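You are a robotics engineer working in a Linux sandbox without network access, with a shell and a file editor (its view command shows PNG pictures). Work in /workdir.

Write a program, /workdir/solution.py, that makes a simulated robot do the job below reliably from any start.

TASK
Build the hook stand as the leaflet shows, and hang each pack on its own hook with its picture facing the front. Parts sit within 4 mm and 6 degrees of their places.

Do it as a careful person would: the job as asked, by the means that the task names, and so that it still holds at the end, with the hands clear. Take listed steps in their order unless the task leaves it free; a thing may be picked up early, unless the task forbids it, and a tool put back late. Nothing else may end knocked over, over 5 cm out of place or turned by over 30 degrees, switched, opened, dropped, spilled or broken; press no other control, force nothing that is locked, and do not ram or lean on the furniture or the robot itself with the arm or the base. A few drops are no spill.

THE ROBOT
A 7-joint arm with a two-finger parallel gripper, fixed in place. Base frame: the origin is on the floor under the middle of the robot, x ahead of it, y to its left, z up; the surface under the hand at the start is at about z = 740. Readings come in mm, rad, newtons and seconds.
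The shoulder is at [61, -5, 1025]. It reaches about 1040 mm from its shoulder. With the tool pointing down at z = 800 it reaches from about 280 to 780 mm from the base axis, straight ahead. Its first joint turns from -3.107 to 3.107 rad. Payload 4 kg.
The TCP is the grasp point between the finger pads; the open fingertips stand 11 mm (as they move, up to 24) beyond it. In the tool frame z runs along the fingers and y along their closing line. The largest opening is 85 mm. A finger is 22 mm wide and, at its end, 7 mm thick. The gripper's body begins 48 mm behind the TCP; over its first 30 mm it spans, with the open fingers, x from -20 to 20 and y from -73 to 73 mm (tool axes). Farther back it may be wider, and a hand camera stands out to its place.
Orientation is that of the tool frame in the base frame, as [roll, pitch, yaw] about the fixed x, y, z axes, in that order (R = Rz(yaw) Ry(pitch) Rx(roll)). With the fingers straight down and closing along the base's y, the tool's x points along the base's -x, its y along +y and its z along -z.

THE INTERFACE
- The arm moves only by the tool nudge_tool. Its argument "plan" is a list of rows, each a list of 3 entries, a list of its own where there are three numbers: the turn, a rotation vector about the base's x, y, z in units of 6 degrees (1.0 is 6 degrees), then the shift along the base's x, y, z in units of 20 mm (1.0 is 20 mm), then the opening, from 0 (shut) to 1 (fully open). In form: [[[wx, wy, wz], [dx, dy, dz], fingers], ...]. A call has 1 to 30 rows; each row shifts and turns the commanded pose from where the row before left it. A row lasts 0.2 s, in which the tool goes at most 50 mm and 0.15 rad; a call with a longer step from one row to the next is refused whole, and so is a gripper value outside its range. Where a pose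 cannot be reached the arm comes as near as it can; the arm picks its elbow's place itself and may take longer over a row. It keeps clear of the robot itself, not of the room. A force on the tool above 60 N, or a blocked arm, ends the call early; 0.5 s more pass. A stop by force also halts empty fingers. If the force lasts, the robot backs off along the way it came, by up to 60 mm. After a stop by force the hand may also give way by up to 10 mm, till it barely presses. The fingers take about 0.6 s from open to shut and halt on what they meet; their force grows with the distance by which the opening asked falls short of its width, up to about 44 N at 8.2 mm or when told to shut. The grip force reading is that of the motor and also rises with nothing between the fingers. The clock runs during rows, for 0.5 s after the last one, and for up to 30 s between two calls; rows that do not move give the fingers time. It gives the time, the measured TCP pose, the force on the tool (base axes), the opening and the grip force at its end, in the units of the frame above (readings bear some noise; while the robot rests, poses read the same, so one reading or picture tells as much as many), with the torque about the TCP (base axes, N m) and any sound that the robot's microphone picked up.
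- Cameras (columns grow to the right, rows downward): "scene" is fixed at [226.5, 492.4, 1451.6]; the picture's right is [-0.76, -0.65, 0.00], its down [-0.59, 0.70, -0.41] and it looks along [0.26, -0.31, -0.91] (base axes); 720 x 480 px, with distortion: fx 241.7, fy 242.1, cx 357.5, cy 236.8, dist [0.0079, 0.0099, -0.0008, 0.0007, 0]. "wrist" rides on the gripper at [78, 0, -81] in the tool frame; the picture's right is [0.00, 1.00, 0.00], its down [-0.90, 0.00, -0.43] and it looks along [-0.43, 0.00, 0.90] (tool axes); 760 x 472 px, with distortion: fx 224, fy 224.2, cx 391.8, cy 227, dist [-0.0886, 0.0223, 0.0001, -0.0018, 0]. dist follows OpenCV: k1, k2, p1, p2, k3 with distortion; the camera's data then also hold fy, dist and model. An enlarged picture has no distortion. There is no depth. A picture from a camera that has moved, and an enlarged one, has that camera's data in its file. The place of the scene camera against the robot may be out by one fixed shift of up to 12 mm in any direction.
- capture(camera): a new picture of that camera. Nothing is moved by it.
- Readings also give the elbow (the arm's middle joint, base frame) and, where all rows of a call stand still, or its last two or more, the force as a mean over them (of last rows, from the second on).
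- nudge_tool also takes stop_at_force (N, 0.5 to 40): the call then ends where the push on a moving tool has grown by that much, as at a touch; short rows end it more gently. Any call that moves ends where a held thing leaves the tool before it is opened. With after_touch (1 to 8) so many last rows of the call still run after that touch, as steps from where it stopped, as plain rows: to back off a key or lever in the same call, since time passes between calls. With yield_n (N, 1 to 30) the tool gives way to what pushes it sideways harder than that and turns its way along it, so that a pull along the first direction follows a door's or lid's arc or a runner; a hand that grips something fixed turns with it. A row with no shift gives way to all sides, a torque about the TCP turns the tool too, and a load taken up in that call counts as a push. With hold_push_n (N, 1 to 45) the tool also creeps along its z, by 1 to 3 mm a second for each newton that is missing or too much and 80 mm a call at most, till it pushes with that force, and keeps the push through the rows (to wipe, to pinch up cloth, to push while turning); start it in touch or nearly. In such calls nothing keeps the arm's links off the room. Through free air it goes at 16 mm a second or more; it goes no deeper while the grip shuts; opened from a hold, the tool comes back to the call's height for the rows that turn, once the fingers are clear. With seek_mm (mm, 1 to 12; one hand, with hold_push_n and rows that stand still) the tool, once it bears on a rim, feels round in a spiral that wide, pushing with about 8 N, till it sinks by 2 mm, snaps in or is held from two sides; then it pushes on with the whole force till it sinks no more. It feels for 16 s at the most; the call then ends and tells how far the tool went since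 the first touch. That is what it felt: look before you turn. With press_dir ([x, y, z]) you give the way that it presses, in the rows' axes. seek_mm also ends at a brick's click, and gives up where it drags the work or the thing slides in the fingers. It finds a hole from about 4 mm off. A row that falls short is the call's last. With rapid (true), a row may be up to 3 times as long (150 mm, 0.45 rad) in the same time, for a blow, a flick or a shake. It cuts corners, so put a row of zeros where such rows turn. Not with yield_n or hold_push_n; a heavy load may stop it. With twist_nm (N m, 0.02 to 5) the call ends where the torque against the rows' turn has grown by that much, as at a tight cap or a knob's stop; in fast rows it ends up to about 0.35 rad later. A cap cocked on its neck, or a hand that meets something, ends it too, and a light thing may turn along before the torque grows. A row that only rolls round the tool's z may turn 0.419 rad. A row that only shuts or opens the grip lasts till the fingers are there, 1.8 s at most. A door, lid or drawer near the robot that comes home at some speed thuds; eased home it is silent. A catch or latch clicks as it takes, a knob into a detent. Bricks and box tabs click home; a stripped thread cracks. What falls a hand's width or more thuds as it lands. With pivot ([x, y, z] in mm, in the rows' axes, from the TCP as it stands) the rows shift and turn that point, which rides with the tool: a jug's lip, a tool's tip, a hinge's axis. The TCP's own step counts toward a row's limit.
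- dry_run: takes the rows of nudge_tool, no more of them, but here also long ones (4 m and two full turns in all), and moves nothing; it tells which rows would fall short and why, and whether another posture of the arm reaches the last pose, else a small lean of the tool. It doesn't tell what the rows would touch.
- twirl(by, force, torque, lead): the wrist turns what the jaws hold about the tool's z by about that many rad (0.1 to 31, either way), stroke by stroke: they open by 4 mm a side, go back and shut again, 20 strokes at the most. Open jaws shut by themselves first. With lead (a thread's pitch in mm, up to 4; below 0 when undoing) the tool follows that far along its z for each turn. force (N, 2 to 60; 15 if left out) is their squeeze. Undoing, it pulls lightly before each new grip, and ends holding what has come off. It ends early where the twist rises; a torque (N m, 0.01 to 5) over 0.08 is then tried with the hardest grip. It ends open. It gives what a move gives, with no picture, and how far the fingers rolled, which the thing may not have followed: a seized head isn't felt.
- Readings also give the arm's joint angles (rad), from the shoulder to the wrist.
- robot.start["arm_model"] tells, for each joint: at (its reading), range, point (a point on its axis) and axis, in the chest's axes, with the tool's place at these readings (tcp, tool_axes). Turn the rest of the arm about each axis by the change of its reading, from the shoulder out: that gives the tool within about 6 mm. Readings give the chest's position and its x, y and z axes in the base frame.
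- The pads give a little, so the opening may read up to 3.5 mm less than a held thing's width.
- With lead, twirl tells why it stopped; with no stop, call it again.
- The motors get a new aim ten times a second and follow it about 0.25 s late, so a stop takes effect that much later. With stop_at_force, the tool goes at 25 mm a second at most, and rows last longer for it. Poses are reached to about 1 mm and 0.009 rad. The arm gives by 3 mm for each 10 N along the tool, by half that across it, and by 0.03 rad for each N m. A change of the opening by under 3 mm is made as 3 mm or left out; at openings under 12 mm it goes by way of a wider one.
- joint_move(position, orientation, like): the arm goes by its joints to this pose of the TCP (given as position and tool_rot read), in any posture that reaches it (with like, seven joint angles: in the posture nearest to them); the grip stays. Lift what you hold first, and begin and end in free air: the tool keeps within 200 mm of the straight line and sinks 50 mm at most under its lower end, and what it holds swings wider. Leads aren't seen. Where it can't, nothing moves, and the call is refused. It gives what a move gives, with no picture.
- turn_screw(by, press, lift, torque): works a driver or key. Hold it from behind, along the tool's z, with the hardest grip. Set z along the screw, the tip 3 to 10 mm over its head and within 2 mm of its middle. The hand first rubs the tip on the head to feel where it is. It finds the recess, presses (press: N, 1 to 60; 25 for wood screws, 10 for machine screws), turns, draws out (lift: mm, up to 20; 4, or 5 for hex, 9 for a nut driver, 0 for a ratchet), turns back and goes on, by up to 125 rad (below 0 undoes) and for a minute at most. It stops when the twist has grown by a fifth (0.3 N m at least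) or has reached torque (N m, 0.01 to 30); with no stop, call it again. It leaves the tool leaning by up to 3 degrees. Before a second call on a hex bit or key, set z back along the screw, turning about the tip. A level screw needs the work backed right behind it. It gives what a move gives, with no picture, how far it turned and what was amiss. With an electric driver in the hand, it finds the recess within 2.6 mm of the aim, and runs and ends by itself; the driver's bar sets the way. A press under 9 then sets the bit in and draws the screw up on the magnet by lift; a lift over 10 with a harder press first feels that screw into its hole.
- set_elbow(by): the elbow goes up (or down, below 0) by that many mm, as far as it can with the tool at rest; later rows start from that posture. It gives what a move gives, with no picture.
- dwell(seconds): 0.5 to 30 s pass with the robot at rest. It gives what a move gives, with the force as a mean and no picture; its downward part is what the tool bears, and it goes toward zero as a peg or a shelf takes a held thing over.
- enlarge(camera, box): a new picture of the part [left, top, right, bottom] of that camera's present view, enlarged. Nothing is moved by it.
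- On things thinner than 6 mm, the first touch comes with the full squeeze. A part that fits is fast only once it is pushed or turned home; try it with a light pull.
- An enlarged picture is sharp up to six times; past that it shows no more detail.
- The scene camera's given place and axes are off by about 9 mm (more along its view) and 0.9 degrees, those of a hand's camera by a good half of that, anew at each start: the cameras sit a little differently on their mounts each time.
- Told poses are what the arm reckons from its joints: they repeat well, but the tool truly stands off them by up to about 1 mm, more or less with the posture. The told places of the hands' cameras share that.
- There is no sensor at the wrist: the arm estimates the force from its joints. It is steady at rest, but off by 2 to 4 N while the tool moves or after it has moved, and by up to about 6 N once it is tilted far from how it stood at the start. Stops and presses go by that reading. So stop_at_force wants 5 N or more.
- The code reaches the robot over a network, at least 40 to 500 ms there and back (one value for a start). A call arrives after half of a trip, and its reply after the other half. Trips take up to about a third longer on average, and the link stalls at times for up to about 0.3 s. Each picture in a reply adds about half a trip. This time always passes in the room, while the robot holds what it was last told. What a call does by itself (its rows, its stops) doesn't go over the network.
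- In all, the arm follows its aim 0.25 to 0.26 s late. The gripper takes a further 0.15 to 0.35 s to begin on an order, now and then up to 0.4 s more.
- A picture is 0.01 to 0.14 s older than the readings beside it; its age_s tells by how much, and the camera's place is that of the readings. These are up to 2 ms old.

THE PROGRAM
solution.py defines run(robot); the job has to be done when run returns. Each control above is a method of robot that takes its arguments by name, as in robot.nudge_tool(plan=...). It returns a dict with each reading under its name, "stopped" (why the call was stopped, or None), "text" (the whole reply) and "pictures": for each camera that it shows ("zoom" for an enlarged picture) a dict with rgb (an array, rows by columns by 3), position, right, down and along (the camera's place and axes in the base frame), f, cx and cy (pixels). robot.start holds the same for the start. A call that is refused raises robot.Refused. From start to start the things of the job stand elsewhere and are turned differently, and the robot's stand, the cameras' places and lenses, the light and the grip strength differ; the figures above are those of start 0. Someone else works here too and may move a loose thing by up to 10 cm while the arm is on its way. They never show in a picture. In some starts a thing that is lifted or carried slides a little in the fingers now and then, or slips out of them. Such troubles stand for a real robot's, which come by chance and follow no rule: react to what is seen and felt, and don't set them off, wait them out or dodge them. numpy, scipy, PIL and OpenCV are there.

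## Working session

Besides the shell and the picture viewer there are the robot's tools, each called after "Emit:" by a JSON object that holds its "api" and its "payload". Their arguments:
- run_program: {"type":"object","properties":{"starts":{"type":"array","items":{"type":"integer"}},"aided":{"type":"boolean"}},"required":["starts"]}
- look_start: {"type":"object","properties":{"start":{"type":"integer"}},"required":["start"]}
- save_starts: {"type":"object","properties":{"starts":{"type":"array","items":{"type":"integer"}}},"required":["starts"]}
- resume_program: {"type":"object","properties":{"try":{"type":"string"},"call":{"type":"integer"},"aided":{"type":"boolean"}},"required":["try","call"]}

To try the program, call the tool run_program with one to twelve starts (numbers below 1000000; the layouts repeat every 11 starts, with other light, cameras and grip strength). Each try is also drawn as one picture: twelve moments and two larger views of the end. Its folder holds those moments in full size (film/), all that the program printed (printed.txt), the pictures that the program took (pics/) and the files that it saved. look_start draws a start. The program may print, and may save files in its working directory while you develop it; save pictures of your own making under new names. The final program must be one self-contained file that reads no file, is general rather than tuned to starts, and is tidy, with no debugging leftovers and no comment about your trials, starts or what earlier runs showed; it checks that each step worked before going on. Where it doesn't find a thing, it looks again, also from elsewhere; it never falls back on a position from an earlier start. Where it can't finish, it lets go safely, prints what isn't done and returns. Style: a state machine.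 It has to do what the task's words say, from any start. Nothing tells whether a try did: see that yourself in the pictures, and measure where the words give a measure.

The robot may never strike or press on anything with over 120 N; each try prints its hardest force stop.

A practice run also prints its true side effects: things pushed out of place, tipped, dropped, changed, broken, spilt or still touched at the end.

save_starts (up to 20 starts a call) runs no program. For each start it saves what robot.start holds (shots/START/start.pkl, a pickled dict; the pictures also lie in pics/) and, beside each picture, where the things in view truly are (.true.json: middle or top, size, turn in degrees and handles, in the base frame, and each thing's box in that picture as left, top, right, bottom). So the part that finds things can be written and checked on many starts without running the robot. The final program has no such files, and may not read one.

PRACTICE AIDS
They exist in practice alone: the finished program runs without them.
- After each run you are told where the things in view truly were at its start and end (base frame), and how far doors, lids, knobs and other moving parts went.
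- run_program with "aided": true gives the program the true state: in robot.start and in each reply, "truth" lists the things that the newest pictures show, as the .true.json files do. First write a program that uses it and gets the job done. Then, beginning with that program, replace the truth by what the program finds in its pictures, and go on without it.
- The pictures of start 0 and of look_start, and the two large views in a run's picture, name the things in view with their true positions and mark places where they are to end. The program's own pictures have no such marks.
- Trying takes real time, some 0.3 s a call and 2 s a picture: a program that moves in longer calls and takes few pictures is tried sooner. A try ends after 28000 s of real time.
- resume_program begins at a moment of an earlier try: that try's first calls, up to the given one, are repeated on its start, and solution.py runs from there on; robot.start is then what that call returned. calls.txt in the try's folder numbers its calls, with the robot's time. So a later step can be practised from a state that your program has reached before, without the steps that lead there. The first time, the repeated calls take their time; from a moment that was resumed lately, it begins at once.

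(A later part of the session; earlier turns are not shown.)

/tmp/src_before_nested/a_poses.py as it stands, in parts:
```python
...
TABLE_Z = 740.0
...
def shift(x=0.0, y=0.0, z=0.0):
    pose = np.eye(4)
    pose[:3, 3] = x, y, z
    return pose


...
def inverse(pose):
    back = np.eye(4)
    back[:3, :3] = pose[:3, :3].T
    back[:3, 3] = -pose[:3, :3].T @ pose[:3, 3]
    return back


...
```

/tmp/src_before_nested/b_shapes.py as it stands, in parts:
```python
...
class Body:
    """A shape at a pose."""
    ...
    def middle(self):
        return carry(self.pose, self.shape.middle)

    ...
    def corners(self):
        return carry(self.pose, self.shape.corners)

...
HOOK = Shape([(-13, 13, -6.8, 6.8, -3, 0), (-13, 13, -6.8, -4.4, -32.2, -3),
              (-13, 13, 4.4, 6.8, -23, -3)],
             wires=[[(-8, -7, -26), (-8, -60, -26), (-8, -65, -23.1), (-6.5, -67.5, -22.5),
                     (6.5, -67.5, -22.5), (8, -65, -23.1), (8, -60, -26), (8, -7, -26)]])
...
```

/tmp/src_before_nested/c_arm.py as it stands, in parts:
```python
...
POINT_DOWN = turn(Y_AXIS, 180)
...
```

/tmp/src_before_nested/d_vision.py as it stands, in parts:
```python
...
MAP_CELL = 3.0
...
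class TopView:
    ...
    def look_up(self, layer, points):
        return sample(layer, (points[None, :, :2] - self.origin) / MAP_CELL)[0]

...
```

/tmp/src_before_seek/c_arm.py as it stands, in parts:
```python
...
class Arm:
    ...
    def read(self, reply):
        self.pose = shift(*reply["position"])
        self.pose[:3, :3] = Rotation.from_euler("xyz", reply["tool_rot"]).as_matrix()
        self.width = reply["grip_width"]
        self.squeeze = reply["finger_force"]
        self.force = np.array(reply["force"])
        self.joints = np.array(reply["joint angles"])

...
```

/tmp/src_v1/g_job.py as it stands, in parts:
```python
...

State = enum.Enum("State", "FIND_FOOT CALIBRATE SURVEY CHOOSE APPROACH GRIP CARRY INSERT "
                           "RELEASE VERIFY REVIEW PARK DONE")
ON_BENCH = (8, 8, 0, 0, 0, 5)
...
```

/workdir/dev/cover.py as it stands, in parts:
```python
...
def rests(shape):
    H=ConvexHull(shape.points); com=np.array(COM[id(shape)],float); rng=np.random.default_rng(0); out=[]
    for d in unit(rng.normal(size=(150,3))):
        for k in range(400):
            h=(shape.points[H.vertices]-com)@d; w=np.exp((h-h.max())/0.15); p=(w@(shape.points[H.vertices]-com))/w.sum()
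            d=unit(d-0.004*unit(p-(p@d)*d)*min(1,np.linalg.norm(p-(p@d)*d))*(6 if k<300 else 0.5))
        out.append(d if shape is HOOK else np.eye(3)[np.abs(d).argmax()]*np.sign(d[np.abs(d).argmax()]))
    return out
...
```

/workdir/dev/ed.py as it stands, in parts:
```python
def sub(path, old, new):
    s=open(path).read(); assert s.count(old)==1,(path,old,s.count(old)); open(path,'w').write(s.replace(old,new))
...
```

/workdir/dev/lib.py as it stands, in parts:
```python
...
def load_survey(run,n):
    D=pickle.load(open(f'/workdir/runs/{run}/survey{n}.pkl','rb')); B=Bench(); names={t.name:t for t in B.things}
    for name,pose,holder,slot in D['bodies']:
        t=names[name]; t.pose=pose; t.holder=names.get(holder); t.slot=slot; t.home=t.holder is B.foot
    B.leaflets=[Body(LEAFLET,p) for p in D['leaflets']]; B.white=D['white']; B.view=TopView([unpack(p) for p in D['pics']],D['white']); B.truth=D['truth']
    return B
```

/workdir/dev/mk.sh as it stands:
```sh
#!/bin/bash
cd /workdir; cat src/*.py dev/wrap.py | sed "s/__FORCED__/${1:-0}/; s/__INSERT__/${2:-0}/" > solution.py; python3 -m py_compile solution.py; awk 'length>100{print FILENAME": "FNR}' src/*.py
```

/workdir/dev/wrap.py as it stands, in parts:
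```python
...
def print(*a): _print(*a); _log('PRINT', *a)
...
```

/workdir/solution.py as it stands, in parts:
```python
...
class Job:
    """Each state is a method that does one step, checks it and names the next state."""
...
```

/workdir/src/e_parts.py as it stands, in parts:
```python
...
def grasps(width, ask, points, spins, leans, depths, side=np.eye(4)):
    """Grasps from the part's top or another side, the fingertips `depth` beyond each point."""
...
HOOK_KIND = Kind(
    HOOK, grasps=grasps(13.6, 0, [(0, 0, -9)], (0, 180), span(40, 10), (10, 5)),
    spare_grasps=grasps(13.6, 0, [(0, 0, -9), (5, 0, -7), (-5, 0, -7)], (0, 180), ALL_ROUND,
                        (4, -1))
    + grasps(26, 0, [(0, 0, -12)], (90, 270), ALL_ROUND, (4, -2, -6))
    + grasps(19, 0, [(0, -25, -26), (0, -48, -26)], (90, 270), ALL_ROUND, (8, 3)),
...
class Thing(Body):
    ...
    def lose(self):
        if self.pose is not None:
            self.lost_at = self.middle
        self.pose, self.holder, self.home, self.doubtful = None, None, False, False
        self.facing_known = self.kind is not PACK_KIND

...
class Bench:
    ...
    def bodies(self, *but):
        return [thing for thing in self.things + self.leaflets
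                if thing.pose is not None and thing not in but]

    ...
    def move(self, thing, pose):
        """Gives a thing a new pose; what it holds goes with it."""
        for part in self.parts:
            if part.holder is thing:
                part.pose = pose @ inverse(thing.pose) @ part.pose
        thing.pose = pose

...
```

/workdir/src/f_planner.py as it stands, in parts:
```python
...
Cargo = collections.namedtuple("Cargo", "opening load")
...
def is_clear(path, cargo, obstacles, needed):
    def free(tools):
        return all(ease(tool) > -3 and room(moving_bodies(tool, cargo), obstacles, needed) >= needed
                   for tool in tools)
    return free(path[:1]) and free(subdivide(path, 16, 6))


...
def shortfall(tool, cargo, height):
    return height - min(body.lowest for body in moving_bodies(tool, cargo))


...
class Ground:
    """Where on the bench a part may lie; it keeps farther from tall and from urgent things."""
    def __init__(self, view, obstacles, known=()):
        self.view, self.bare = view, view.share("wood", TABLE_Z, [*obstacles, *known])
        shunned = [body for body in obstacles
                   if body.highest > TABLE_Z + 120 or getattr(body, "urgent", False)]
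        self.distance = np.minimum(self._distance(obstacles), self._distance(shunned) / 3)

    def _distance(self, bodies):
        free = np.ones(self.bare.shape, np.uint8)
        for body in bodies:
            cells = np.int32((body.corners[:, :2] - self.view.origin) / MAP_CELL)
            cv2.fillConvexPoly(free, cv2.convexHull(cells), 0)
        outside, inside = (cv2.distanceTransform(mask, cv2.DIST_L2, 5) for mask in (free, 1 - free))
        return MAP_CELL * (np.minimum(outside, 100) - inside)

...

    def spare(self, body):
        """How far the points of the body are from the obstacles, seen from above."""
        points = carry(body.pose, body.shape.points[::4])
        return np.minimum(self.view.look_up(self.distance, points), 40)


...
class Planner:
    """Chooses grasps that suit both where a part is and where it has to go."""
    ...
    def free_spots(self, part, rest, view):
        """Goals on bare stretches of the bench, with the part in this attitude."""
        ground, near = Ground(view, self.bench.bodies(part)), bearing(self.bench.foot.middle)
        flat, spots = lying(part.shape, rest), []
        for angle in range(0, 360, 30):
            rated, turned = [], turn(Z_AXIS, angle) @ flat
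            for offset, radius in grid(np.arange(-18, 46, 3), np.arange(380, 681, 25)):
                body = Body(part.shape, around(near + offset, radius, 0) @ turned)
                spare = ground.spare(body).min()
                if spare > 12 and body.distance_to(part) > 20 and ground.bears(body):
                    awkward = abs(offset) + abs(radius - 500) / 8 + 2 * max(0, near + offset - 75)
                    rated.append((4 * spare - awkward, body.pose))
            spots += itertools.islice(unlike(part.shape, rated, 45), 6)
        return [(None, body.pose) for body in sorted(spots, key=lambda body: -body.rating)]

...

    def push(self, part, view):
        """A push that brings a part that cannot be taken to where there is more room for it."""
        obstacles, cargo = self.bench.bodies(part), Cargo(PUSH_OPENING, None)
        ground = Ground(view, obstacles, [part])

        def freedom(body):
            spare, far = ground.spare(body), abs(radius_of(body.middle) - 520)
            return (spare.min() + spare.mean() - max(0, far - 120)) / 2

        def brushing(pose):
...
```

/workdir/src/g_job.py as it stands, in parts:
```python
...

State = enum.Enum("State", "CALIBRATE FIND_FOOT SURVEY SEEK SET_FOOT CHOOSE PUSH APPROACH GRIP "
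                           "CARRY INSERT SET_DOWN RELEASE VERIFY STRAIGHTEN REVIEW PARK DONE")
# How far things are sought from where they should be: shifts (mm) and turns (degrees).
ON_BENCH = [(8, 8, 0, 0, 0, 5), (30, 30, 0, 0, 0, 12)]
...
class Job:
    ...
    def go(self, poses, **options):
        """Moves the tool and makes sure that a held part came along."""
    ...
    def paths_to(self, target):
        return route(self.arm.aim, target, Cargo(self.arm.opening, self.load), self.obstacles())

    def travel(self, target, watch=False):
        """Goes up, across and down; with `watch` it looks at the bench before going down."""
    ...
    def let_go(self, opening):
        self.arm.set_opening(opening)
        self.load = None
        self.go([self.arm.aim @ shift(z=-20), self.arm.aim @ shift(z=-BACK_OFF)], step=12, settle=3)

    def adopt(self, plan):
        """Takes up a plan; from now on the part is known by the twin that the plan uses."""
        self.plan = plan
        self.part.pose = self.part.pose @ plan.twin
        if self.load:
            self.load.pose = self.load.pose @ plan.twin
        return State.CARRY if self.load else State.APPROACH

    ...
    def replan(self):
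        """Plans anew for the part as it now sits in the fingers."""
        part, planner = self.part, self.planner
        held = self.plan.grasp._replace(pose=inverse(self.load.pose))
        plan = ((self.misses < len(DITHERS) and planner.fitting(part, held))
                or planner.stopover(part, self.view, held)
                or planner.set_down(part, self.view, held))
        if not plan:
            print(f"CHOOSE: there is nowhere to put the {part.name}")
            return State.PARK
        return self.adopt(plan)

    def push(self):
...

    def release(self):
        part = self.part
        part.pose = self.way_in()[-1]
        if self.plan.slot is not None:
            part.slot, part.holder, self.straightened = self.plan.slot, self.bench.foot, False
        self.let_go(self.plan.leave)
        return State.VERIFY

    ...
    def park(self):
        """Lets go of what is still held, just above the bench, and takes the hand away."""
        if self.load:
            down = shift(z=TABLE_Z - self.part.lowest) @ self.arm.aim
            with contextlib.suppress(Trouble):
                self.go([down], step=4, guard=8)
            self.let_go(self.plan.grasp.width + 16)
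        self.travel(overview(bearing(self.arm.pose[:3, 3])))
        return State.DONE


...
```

```bash
cd /workdir && export OMP_NUM_THREADS=1 && cat > /tmp/e3.py <<'EOF'
exec(open('/workdir/dev/ed.py').read())
sub(J,'''State = enum.Enum("State", "CALIBRATE FIND_FOOT SURVEY SEEK SET_FOOT CHOOSE PUSH APPROACH GRIP "
                           "CARRY INSERT SET_DOWN RELEASE VERIFY STRAIGHTEN REVIEW PARK DONE")
''','''State = enum.Enum("State", """CALIBRATE FIND_FOOT SURVEY SEEK SET_FOOT CHOOSE PUSH APPROACH GRIP CARRY
                           INSERT SET_DOWN UNLOAD RELEASE VERIFY STRAIGHTEN REVIEW PARK DONE""")
'''.replace('GRIP CARRY\n                           INSERT','GRIP\n                           CARRY INSERT').replace('REVIEW PARK DONE','REVIEW PARK\n                           DONE'))
sub(J,'''        if not plan:
            print(f"CHOOSE: there is nowhere to put the {part.name}")
            return State.PARK
        return self.adopt(plan)
''','''        return self.adopt(plan) if plan else State.UNLOAD
''')
sub(J,'''    def release(self):
''','''    def unload(self):
        """Puts down a part for which there is no plan; it is then sought as it has come to lie."""
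        part = self.part
        tools = self.planner.drop_offs(part, self.view, Cargo(self.arm.opening, self.load))
        with contextlib.suppress(Trouble, StopIteration):
            self.travel(next(tool for tool in tools if self.paths_to(tool)))
        if self.load:
            self.arm.move([shift(z=TABLE_Z - part.lowest) @ self.arm.aim], step=2.5, guard=6)
            self.let_go(self.plan.grasp.width + 16)
        part.tries += 1
        part.lose()
        return State.SURVEY

    def release(self):
''')
sub(J,'''        """Lets go of what is still held, just above the bench, and takes the hand away."""
        if self.load:
            down = shift(z=TABLE_Z - self.part.lowest) @ self.arm.aim
            with contextlib.suppress(Trouble):
                self.go([down], step=4, guard=8)
            self.let_go(self.plan.grasp.width + 16)
''','''        """Puts down what is still held and takes the hand away."""
        if self.load:
            self.unload()
''')
sub(F,'''    def push(self, part, view):
''','''    def drop_offs(self, part, view, cargo):
        """Yields tool poses, pointing down, that hold the part a little above a free spot."""
        for _, spot in self.free_spots(part, POINT_DOWN @ cargo.load.pose, view):
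            tool = spot @ inverse(cargo.load.pose)
            path = [shift(z=shortfall(tool, cargo, TABLE_Z + height)) @ tool for height in (45, 5)]
            if is_clear(path, cargo, self.bench.bodies(part), 5):
                yield path[0]

    def push(self, part, view):
''')
sub(F,'''        self.distance = np.minimum(self._distance(obstacles), self._distance(shunned) / 3)
''','''        self.distance = np.minimum(self._distance(obstacles), self._distance(shunned) / 3)
        top = cv2.morphologyEx(np.uint8(self.bare > 0.5), cv2.MORPH_CLOSE, np.ones((11, 11)))
        self.inland = MAP_CELL * cv2.distanceTransform(top, cv2.DIST_L2, 5)
''')
sub(F,'''    def spare(self, body):
''','''    def safety(self, body):
        """How far the body is from the edge of the bench and from unknown things."""
        return min(self.view.look_up(self.inland, body.middle[None])[0], 130)

    def spare(self, body):
''')
sub(F,'''                    rated.append((4 * spare - awkward, body.pose))
''','''                    rated.append((4 * spare + ground.safety(body) - awkward, body.pose))
''')
EOF
python3 /tmp/e3.py; sed -n 4,8p src/g_job.py; cat > dev/d18.py <<'EOF'
exec(open('/workdir/dev/lib.py').read())
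ims=[]
for run,n in [('034_start62',266),('034_start61',None),('032_start53',None),('032_start54',None),('032_start55',None),('032_start56',None)]:
    ns=sorted(int(f.split('survey')[-1][:-4]) for f in glob.glob(f'/workdir/runs/{run}/survey*.pkl'))
    B=load_survey(run,n or ns[-1]); Pl=Planner(B); h=next(h for h in B.hooks[::-1] if h.pose is not None)
    g=Ground(B.view,B.bodies(h)); S=Pl.free_spots(h,HOOK_KIND.rests[0],B.view)
    im=np.uint8(np.dstack([np.minimum(g.inland,130)*1.9,g.bare*90,np.clip(g.distance,0,40)*0]))
    for i,(_,s) in list(enumerate(S))[::-1]:
        c=np.int32((Body(HOOK,s).middle[:2]-B.view.origin)/MAP_CELL); cv2.circle(im,c.tolist(),2,(0,0,255) if i<12 else (255,255,255),-1)
    for b in B.bodies():
        cv2.polylines(im,[cv2.convexHull(np.int32((b.corners[:,:2]-B.view.origin)/MAP_CELL))],True,(0,255,255),1)
    print(run,[round(g.safety(Body(HOOK,s))) for _,s in S[:8]])
    ims.append(cv2.resize(im[::-1],(500,500)))
    if run=='034_start61':
        load=Body(HOOK,inverse(HOOK_KIND.grasps[8].pose)@shift(6,0,16)); print(len(list(Pl.drop_offs(h,B.view,Cargo(0,load)))))
cv2.imwrite('/workdir/v/a.jpg',np.vstack([np.hstack(ims[:3]),np.hstack(ims[3:])]))
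EOF
python3 dev/d18.py
```

```text
State = enum.Enum("State", """CALIBRATE FIND_FOOT SURVEY SEEK SET_FOOT CHOOSE PUSH APPROACH GRIP
                           CARRY INSERT SET_DOWN UNLOAD RELEASE VERIFY STRAIGHTEN REVIEW PARK
                           DONE""")
# How far things are sought from where they should be: shifts (mm) and turns (degrees).
034_start62 [119, 119, 119, 118, 119, 93, 119, 118]
034_start61 [130, 129, 129, 129, 130, 130, 130, 130]
64
032_start53 [117, 117, 119, 130, 119, 114, 117, 128]
032_start54 [128, 130, 130, 130, 130, 130, 130, 111]
032_start55 [116, 116, 116, 116, 116, 116, 116, 116]
032_start56 [130, 130, 130, 130, 123, 130, 123, 116]
```

View /workdir/v/a.jpg

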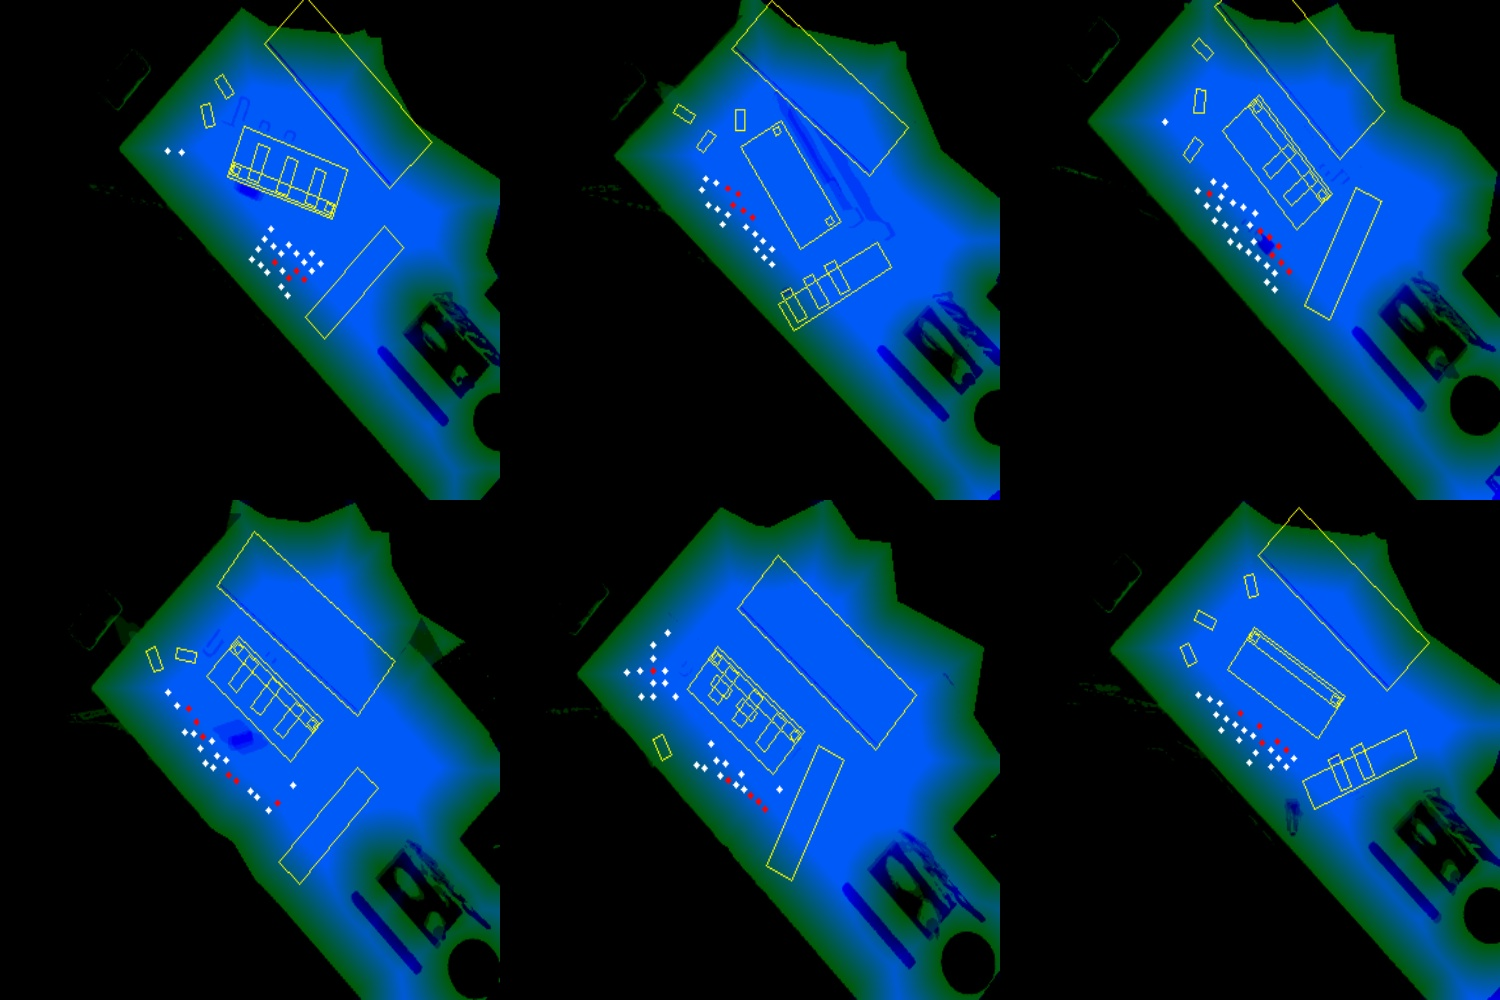

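```bash
cd /workdir && export OMP_NUM_THREADS=1 && cat dev/covsum.py; ls -la dev/*.txt /tmp/cov* 2>/dev/null; (python3 dev/cover.py 0 > /tmp/covB0.txt 2>&1 & python3 dev/cover.py 1 > /tmp/covB1.txt 2>&1; wait)
```

```text
import sys,re,collections,glob
C=collections.defaultdict(collections.Counter); bad=[]
for f in glob.glob('/tmp/cov?.txt'):
  for l in open(f):
    m=re.match(r'(\d+) (\d+) (post|crossbar|hook|\w+ pack)( \d)? (\S+) r',l)
    if not m: print('??',l[:100]); continue
    ch=m[5].split('>'); k='NONE' if ch[-1] in('NONE','LOOP') else 'dismantle' if any(':' in c for c in ch) else '>'.join(ch)
    if '!' in m[5]: k+='!'
    if 'NONE' in k or '!' in k or len(ch)>9: bad.append(l.strip()[:260])
    C[m[3].split()[-1]][k]+=1
for k in C: print(k,sum(C[k].values()),dict(C[k]))
print('\n'.join(bad))
-rw-r--r-- 1 agent agent 16367 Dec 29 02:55 /tmp/cov0.txt
-rw-r--r-- 1 agent agent 15655 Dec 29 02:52 /tmp/cov1.txt
Still running in the background as job /tmp/bash_jobs.1000/ebe4390435f1 (pid 3148).
```

```bash
cd /workdir; wc -l /tmp/covB?.txt; sed 's#/tmp/cov?.txt#/tmp/covB?.txt#' dev/covsum.py > /tmp/covsumB.py; echo OLD; python3 dev/covsum.py | cut -c1-260; echo NEW; python3 /tmp/covsumB.py | cut -c1-260
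```

```text
  131 /tmp/covB0.txt
  148 /tmp/covB1.txt
  279 total
OLD
post 66 {'fit': 29, 'down>fit': 10, 'push>down>fit': 3, 'push>fit': 3, 'dismantle': 19, 'push>push>down>fit': 1, 'push>push>push>push>push>push>fit': 1}
crossbar 33 {'down>fit': 24, 'down>down>fit': 6, 'fit': 3}
hook 99 {'fit': 32, 'dismantle': 43, 'NONE': 1, 'down>down>fit': 2, 'down>down>down>fit': 2, 'push>fit': 2, 'down>fit': 7, 'push>down>down>fit': 2, 'push>down>fit': 2, 'down!carry>fit!': 1, 'push>down>down>down>fit': 1, 'push>push>push>push>down>down>fit': 1, 
pack 99 {'dismantle': 50, 'fit': 6, 'down>down>fit': 10, 'push>down>fit': 2, 'down>fit': 24, 'push>down>down>fit': 3, 'down!carry>fit!': 1, 'NONE': 2, 'down!carry>down>fit!': 1}
15 0 hook 1 down>down>down>down>down>down>down>down>down>down>down>down>down>down>gr:fit>bl:fit>NONE r464 down [ 1.  -0.1  0. ] foot [165. -33.  11.] near [('foot', 6)] 96s
19 0 green pack ho:down>ho:down>ho:down>cr:down>down>cr:fit>ho:fit>ho:fit>ho:fit>bl:fit>pu:fit>down>fit r599 down [-0. -1. -0.] foot [-8. 79. 11.] near [('foot', 0)] 36s
45 1 green pack push>ho:down>ho:down>ho:down>cr:down>po:down>bl:down>down>po:fit>cr:fit>ho:fit>ho:fit>ho:push>ho:fit>fit r701 down [-0. -1. -0.] foot [-186.   54.   11.] near [('foot', 5), ('post 1', 13)] 32s
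47 1 green pack ho:down>ho:down>push>ho:down>down>ho:fit>ho:fit>ho:fit>pu:fit>bl:fit>down>fit r660 down [-1. -0. -0.] foot [12. 43. 33.] near [('foot', 0)] 31s
95 3 hook 2 push>ho:down>cr:down>down>cr:fit>ho:fit>ho:fit>down>down>fit r588 down [ 0.  -0.3  0.9] foot [52. 42. 17.] near [('foot', 0)] 48s
205 7 hook 1 push>ho:down>ho:down>cr:down>down>cr:fit>ho:fit>ho:fit>down>fit r622 down [-1.  -0.1  0. ] foot [ 96. -13.  21.] near [('foot', 0), ('post 2', 16)] 51s
231 8 hook 1 down!carry>fit r554 down [-1.  -0.1  0. ] foot [-92.  40.  21.] near [('foot', 0)] 2s
237 8 blue pack push>pu:down>ho:down>ho:down>ho:down>cr:down>push>push>down>cr:fit>ho:fit>ho:fit>ho:fit>pu:fit>gr:down>gr:fit>down>fit r737 down [-1. -0. -0.] foot [213. -24.  23.] near [('green pack', 7)] 60s
289 10 green pack push>ho:down>ho:down>push>push>ho:down>cr:down>down>cr:fit>ho:fit>ho:fit>ho:fit>pu:fit>bl:fit>down>fit r604 down [1. 0. 0.] foot [-48.  35.  33.] near [('foot', 0)] 35s
18 0 green pack down!carry>fit r539 down [-1. -0. -0.] foot [-89. -17.  33.] near [('foot', 0), ('post 1', 14)] 2s
26 0 purple pack push>gr:down>push>ho:down>push>push>bl:down>push>ho:down>push>push>ho:down>cr:down>down>cr:fit>ho:fit>ho:fit>ho:fit>gr:fit>bl:fit>NONE r547 down [-0. -1. -0.] foot [17. 32. 21.] near [('foot', 0), ('green pack', 14)] 133s
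52 1 blue pack down!carry>down>fit r600 down [-1. -0. -0.] foot [-97. -27.  33.] near [('foot', 0)] 16s
78 2 green pack push>bl:down>push>ho:down>push>push>ho:down>pu:down>ho:down>cr:down>down>cr:fit>ho:fit>ho:fit>ho:fit>fit>bl:fit>pu:fit r649 down [-0. -1. -0.] foot [-32.  45.  21.] near [('foot', 0), ('post 1', 20), ('blue pack', 20)] 82s
96 3 hook 1 push>ho:down>ho:down>cr:down>push>po:down>gr:down>down>po:fit>cr:fit>ho:fit>ho:fit>down>fit r626 down [ 1.  -0.1  0. ] foot [47.  4. 21.] near [('foot', 0)] 64s
102 3 blue pack ho:down>ho:down>pu:down>ho:down>cr:down>down>cr:fit>ho:fit>ho:fit>ho:fit>pu:fit>gr:down>gr:fit>down>fit r651 down [1. 0. 0.] foot [-52. -15.  33.] near [('foot', 0)] 64s
122 4 hook 2 down!carry>ho:fit>fit r602 down [-0.  -0.1 -1. ] foot [10.  7. 23.] near [('foot', 0)] 3s
124 4 hook 1 push>push>push>push>ho:down>ho:down>cr:down>down>cr:fit>ho:fit>ho:fit>down>down>fit r659 down [-1.  -0.1  0. ] foot [-45.  -7.  21.] near [('foot', 0)] 70s
198 7 hook 3 push>cr:down>push>push>po:down>down>po:fit>cr:fit>ho:fit>ho:fit>down>fit r613 down [-1.  -0.1  0. ] foot [-36.  18.  21.] near [('foot', 0)] 39s
258 9 hook 1 push>ho:down>push>ho:down>cr:down>push>down>cr:fit>ho:fit>ho:fit>down>down>fit r650 down [-0.  -0.3  0.9] foot [38. 14. 17.] near [('foot', 0)] 75s
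262 9 green pack push>ho:down>ho:down>ho:down>cr:down>po:down>bl:down>po:fit>po:down>po:fit>po:down>po:fit>po:down>po:fit>po:down>po:fit>po:down>po:fit>po:down>po:fit>po:down>po:fit>cr:fit>ho:fit>LOOP r789 down [-0. -1. -0.] foot [-190.   72.   11.] near [('fo
290 10 green pack ho:down>ho:down>ho:down>cr:down>po:down>bl:down>down>po:fit>cr:fit>ho:fit>ho:fit>ho:fit>bl:fit>pu:fit>down>fit r633 down [0. 1. 0.] foot [-167.   16.   11.] near [('foot', 13), ('blue pack', 1)] 26s
NEW
post 63 {'fit': 28, 'dismantle': 18, 'down>fit': 10, 'push>fit': 2, 'push>push>down>fit': 1, 'push>push>push>push>push>push>fit': 1, 'push>down>fit': 3}
crossbar 31 {'down>fit': 23, 'down>down>fit': 5, 'fit': 3}
hook 95 {'dismantle': 43, 'fit': 30, 'push>push>push>push>down>down>fit': 1, 'push>down>down>topple>down>fit': 2, 'down>fit': 7, 'push>push>down>fit': 1, 'push>fit': 3, 'push>down>fit': 2, 'down>down>topple>down>fit': 2, 'push>push>fit': 1, 'down>down>fit': 2,
pack 90 {'down>fit': 22, 'dismantle': 46, 'down>down>fit': 11, 'fit': 6, 'push>down>down>fit': 3, 'NONE': 1, 'push>down>fit': 1}
26 0 purple pack push>gr:down>push>ho:down>push>push>bl:down>push>ho:down>ho:down>cr:down>down>cr:fit>ho:fit>ho:fit>ho:fit>gr:fit>bl:fit>fit r547 down [-0. -1. -0.] foot [17. 32. 21.] near [('foot', 0), ('green pack', 14)] 105s
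78 2 green pack push>bl:down>push>ho:down>push>push>ho:down>pu:down>ho:down>cr:down>down>cr:fit>ho:fit>ho:fit>ho:push>ho:fit>fit>pu:fit>bl:fit r649 down [-0. -1. -0.] foot [-32.  45.  21.] near [('foot', 0), ('post 1', 20), ('blue pack', 20)] 73s
96 3 hook 1 push>ho:down>ho:down>cr:down>push>po:down>gr:down>down>po:fit>cr:fit>ho:fit>ho:fit>down>fit r626 down [ 1.  -0.1  0. ] foot [47.  4. 21.] near [('foot', 0)] 60s
102 3 blue pack ho:down>ho:down>pu:down>ho:down>cr:down>down>cr:fit>ho:fit>ho:fit>ho:fit>pu:fit>gr:down>gr:fit>down>fit r651 down [1. 0. 0.] foot [-52. -15.  33.] near [('foot', 0)] 57s
124 4 hook 1 push>push>push>push>ho:down>ho:down>cr:down>down>cr:fit>ho:fit>ho:fit>down>fit r659 down [-1.  -0.1  0. ] foot [-45.  -7.  21.] near [('foot', 0)] 54s
198 7 hook 3 push>cr:down>push>push>po:down>down>po:fit>cr:fit>ho:fit>ho:fit>fit r613 down [-1.  -0.1  0. ] foot [-36.  18.  21.] near [('foot', 0)] 37s
258 9 hook 1 push>ho:down>push>ho:down>cr:down>push>down>cr:fit>ho:fit>ho:fit>down>topple>fit r650 down [-0.  -0.3  0.9] foot [38. 14. 17.] near [('foot', 0)] 51s
19 0 green pack ho:down>ho:down>ho:down>cr:down>po:down>po:fit>po:down>po:fit>po:down>po:fit>po:down>po:fit>po:down>po:fit>po:down>po:fit>po:down>po:fit>po:down>po:fit>po:down>po:fit>po:down>po:fit>LOOP r599 down [-0. -1. -0.] foot [-8. 79. 11.] near [('foot',
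45 1 green pack push>ho:down>ho:down>ho:down>cr:down>po:down>bl:down>down>po:fit>cr:fit>ho:fit>ho:fit>ho:push>ho:fit>fit r701 down [-0. -1. -0.] foot [-186.   54.   11.] near [('foot', 5), ('post 1', 13)] 32s
47 1 green pack ho:down>ho:down>push>ho:down>down>ho:fit>ho:fit>ho:fit>pu:fit>bl:fit>down>fit r660 down [-1. -0. -0.] foot [12. 43. 33.] near [('foot', 0)] 32s
95 3 hook 2 push>ho:down>cr:down>down>cr:fit>ho:fit>ho:fit>down>down>fit r588 down [ 0.  -0.3  0.9] foot [52. 42. 17.] near [('foot', 0)] 41s
237 8 blue pack push>pu:down>ho:down>ho:down>ho:down>cr:down>push>push>down>cr:fit>ho:fit>ho:fit>ho:fit>pu:fit>gr:down>gr:fit>down>fit r737 down [-1. -0. -0.] foot [213. -24.  23.] near [('green pack', 7)] 55s
289 10 green pack push>ho:down>ho:down>push>push>ho:down>cr:down>down>cr:fit>ho:fit>ho:fit>ho:fit>pu:fit>bl:fit>down>fit r604 down [1. 0. 0.] foot [-48.  35.  33.] near [('foot', 0)] 31s
```

```bash
cd /workdir && sleep 120; kill -- -$(cat /tmp/bash_jobs.1000/ebe4390435f1/pid) 2>/dev/null; bash dev/mk.sh && cat >> solution.py <<'EOF'
_UNLOAD = {'post 1', 'crossbar', 'hook 3', 'green pack'}
_insert = Job.insert
def _i(self):
    if self.part.name in _UNLOAD:
        _UNLOAD.remove(self.part.name); print('STAGED unload', self.part.name); return State.UNLOAD
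    return _insert(self)
Job.insert = _i
EOF
python3 -m py_compile solution.py
```

```text
(no output)
```

Emit:
{"api": "run_program", "payload": {"starts": [63], "aided": true}}

```text
start 63: the program ran to its end; ended at 967 s after 381 calls; force stops 0; side effects: none; picture: runs/035_start63/film.png
truly, at the start (base frame, mm): stand foot middle [297.0, 571.0, 761.0], turned 138.0 degrees; square post middle [558.0, 448.0, 823.0], turned -53.0 degrees; square post middle [520.0, 419.0, 823.0], turned -53.0 degrees; crossbar middle [143.0, 537.0, 752.0], turned 140.0 degrees; loop hook middle [471.0, 398.0, 771.0], turned -143.0 degrees; bag clip pack middle [139.0, 727.0, 792.0], turned -30.0 degrees; loop hook middle [424.0, 363.0, 771.0], turned -143.0 degrees; jar label pack middle [186.0, 759.0, 792.0], turned -134.0 degrees; loop hook middle [378.0, 329.0, 771.0], turned -143.0 degrees; drying sachet pack middle [101.0, 686.0, 792.0], turned -64.0 degrees; hook block middle [469.0, 380.0, 762.0], turned -143.0 degrees; sale flash middle [634.0, 252.0, 783.0], turned -45.0 degrees; top rail middle [602.0, 164.0, 751.0], turned -45.0 degrees; sign frame middle [716.0, 277.0, 799.0], turned -45.0 degrees
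truly, at the end (base frame, mm): stand foot middle [297.0, 571.0, 761.0], turned 138.0 degrees; square post middle [189.0, 621.0, 827.0], turned 48.0 degrees; square post middle [360.0, 469.0, 827.0], turned 138.0 degrees; crossbar middle [275.0, 545.0, 895.0], turned 138.0 degrees; loop hook middle [242.0, 616.0, 887.0], turned 138.0 degrees; bag clip pack middle [351.0, 524.0, 836.0], turned 138.0 degrees; loop hook middle [295.0, 568.0, 887.0], turned 138.0 degrees; jar label pack middle [297.0, 571.0, 836.0], turned 138.0 degrees; loop hook middle [348.0, 521.0, 887.0], turned 138.0 degrees; drying sachet pack middle [243.0, 618.0, 836.0], turned 139.0 degrees
truly, parts that move: yellow mailer right lid wing turns from 90 (shut) to 0 (open) degrees: 0 at the start, 0 to 0 on the way, 0 at the end; yellow mailer right inner wall turns from 90 (shut) to 0 (open) degrees: 0 at the start, 0 to 0 on the way, 0 at the end
STAGED unload post 1
STAGED unload crossbar
STAGED unload hook 3
STAGED unload green pack
The stand is complete.
```

```bash
cd /workdir && cat src/*.py > solution.py && python3 -m py_compile solution.py && cp solution.py dev/cand_036.py && awk 'length>100' solution.py | wc -l; python3 -m pyflakes solution.py 2>&1 | head; ls runs/031_start50 | head -20; ls runs/031_start50/film | head -20; cat dev/brief.py
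```

```text
0
python3.13: No module named pyflakes
calls.txt
film
film.png
pics
printed.txt
solution.py
00_0s.png
01_34s.png
02_59s.png
03_90s.png
04_116s.png
05_149s.png
06_179s.png
07_228s.png
08_271s.png
09_345s.png
10_413s.png
11_494s.png
import sys,re,glob,ast,numpy as np,math
def final(line):
    T=ast.literal_eval(line.split('TRUE')[1].strip()); f=[t for t in T if t[0].startswith('stand')]
    if not f: return 'no foot in view'
    f=f[0]; a=math.radians(f[2]); out=[]
    for t in T:
        if t is f: continue
        d=np.array(t[1][:2])-f[1][:2]; x=d@[math.cos(a),math.sin(a)]; y=d@[-math.sin(a),math.cos(a)]
        out.append(f"{t[0][:2]}({x:.0f},{y:.0f},{t[1][2]-740} y{(t[2]-f[2]+45)%(90 if t[0][:2]=='sq' else 180 if t[0][:2]=='cr' else 360)-45} t{t[3]})")
    return ' '.join(sorted(out))
for run in sys.argv[1:]:
  for d in sorted(glob.glob(f'/workdir/runs/{run}*')):
    try: L=open(d+'/log.txt').read().split('\n')
    except Exception: continue
    print('=====',d.split('/')[-1]); state=''; last=None; plans=[]
    for i,l in enumerate(L):
        if re.match('[A-Z_]+ ',l) and not l.startswith('PRINT'): state=l
        say=False
        if l.startswith('PRINT') or l.startswith(' seek') or l.startswith('Traceback'): say=True
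        m=re.match(r' ([mw])\d+ .* r([\d.]+) v\d+ f\d+ d\[(.*?)\] \[(.*?)\]',l)
        if m:
            dd=np.array(m[3].split(),float); rr=np.array(m[4].split(),float)
            say=float(m[2])<0.7 or np.abs(dd).max()>5 or np.abs(rr).max()>5
            if L[i+1].strip().startswith('err'):
                e=np.array(re.search(r'err\[(.*?)\]',L[i+1])[1].split(),float)
                say=say or np.abs(e).max()>2.6
                l=l.split(' at[')[0]+' '+L[i+1].strip()
        m=re.match(r'   #\d+ .* F\[(.*?)\] w.* dq([\d.]+) e(-?\d+) (.*)',l)
        if m: say=np.abs(np.array(m[1].split(),float)).max()>11 or m[4].strip()!='' or float(m[2])>1.2; l=l.split('; the comm')[0]
        if l.startswith('  plan') and 'slot None' in l: say=True
        if l.startswith('  cpu') and float(l.split()[1])>25: say=True
        if 'TRUE' in l: last=l
        if say: print(f'[{state.strip()}]',re.sub(' +',' ',l)[:200])
    if last: print('END',final(last))
```

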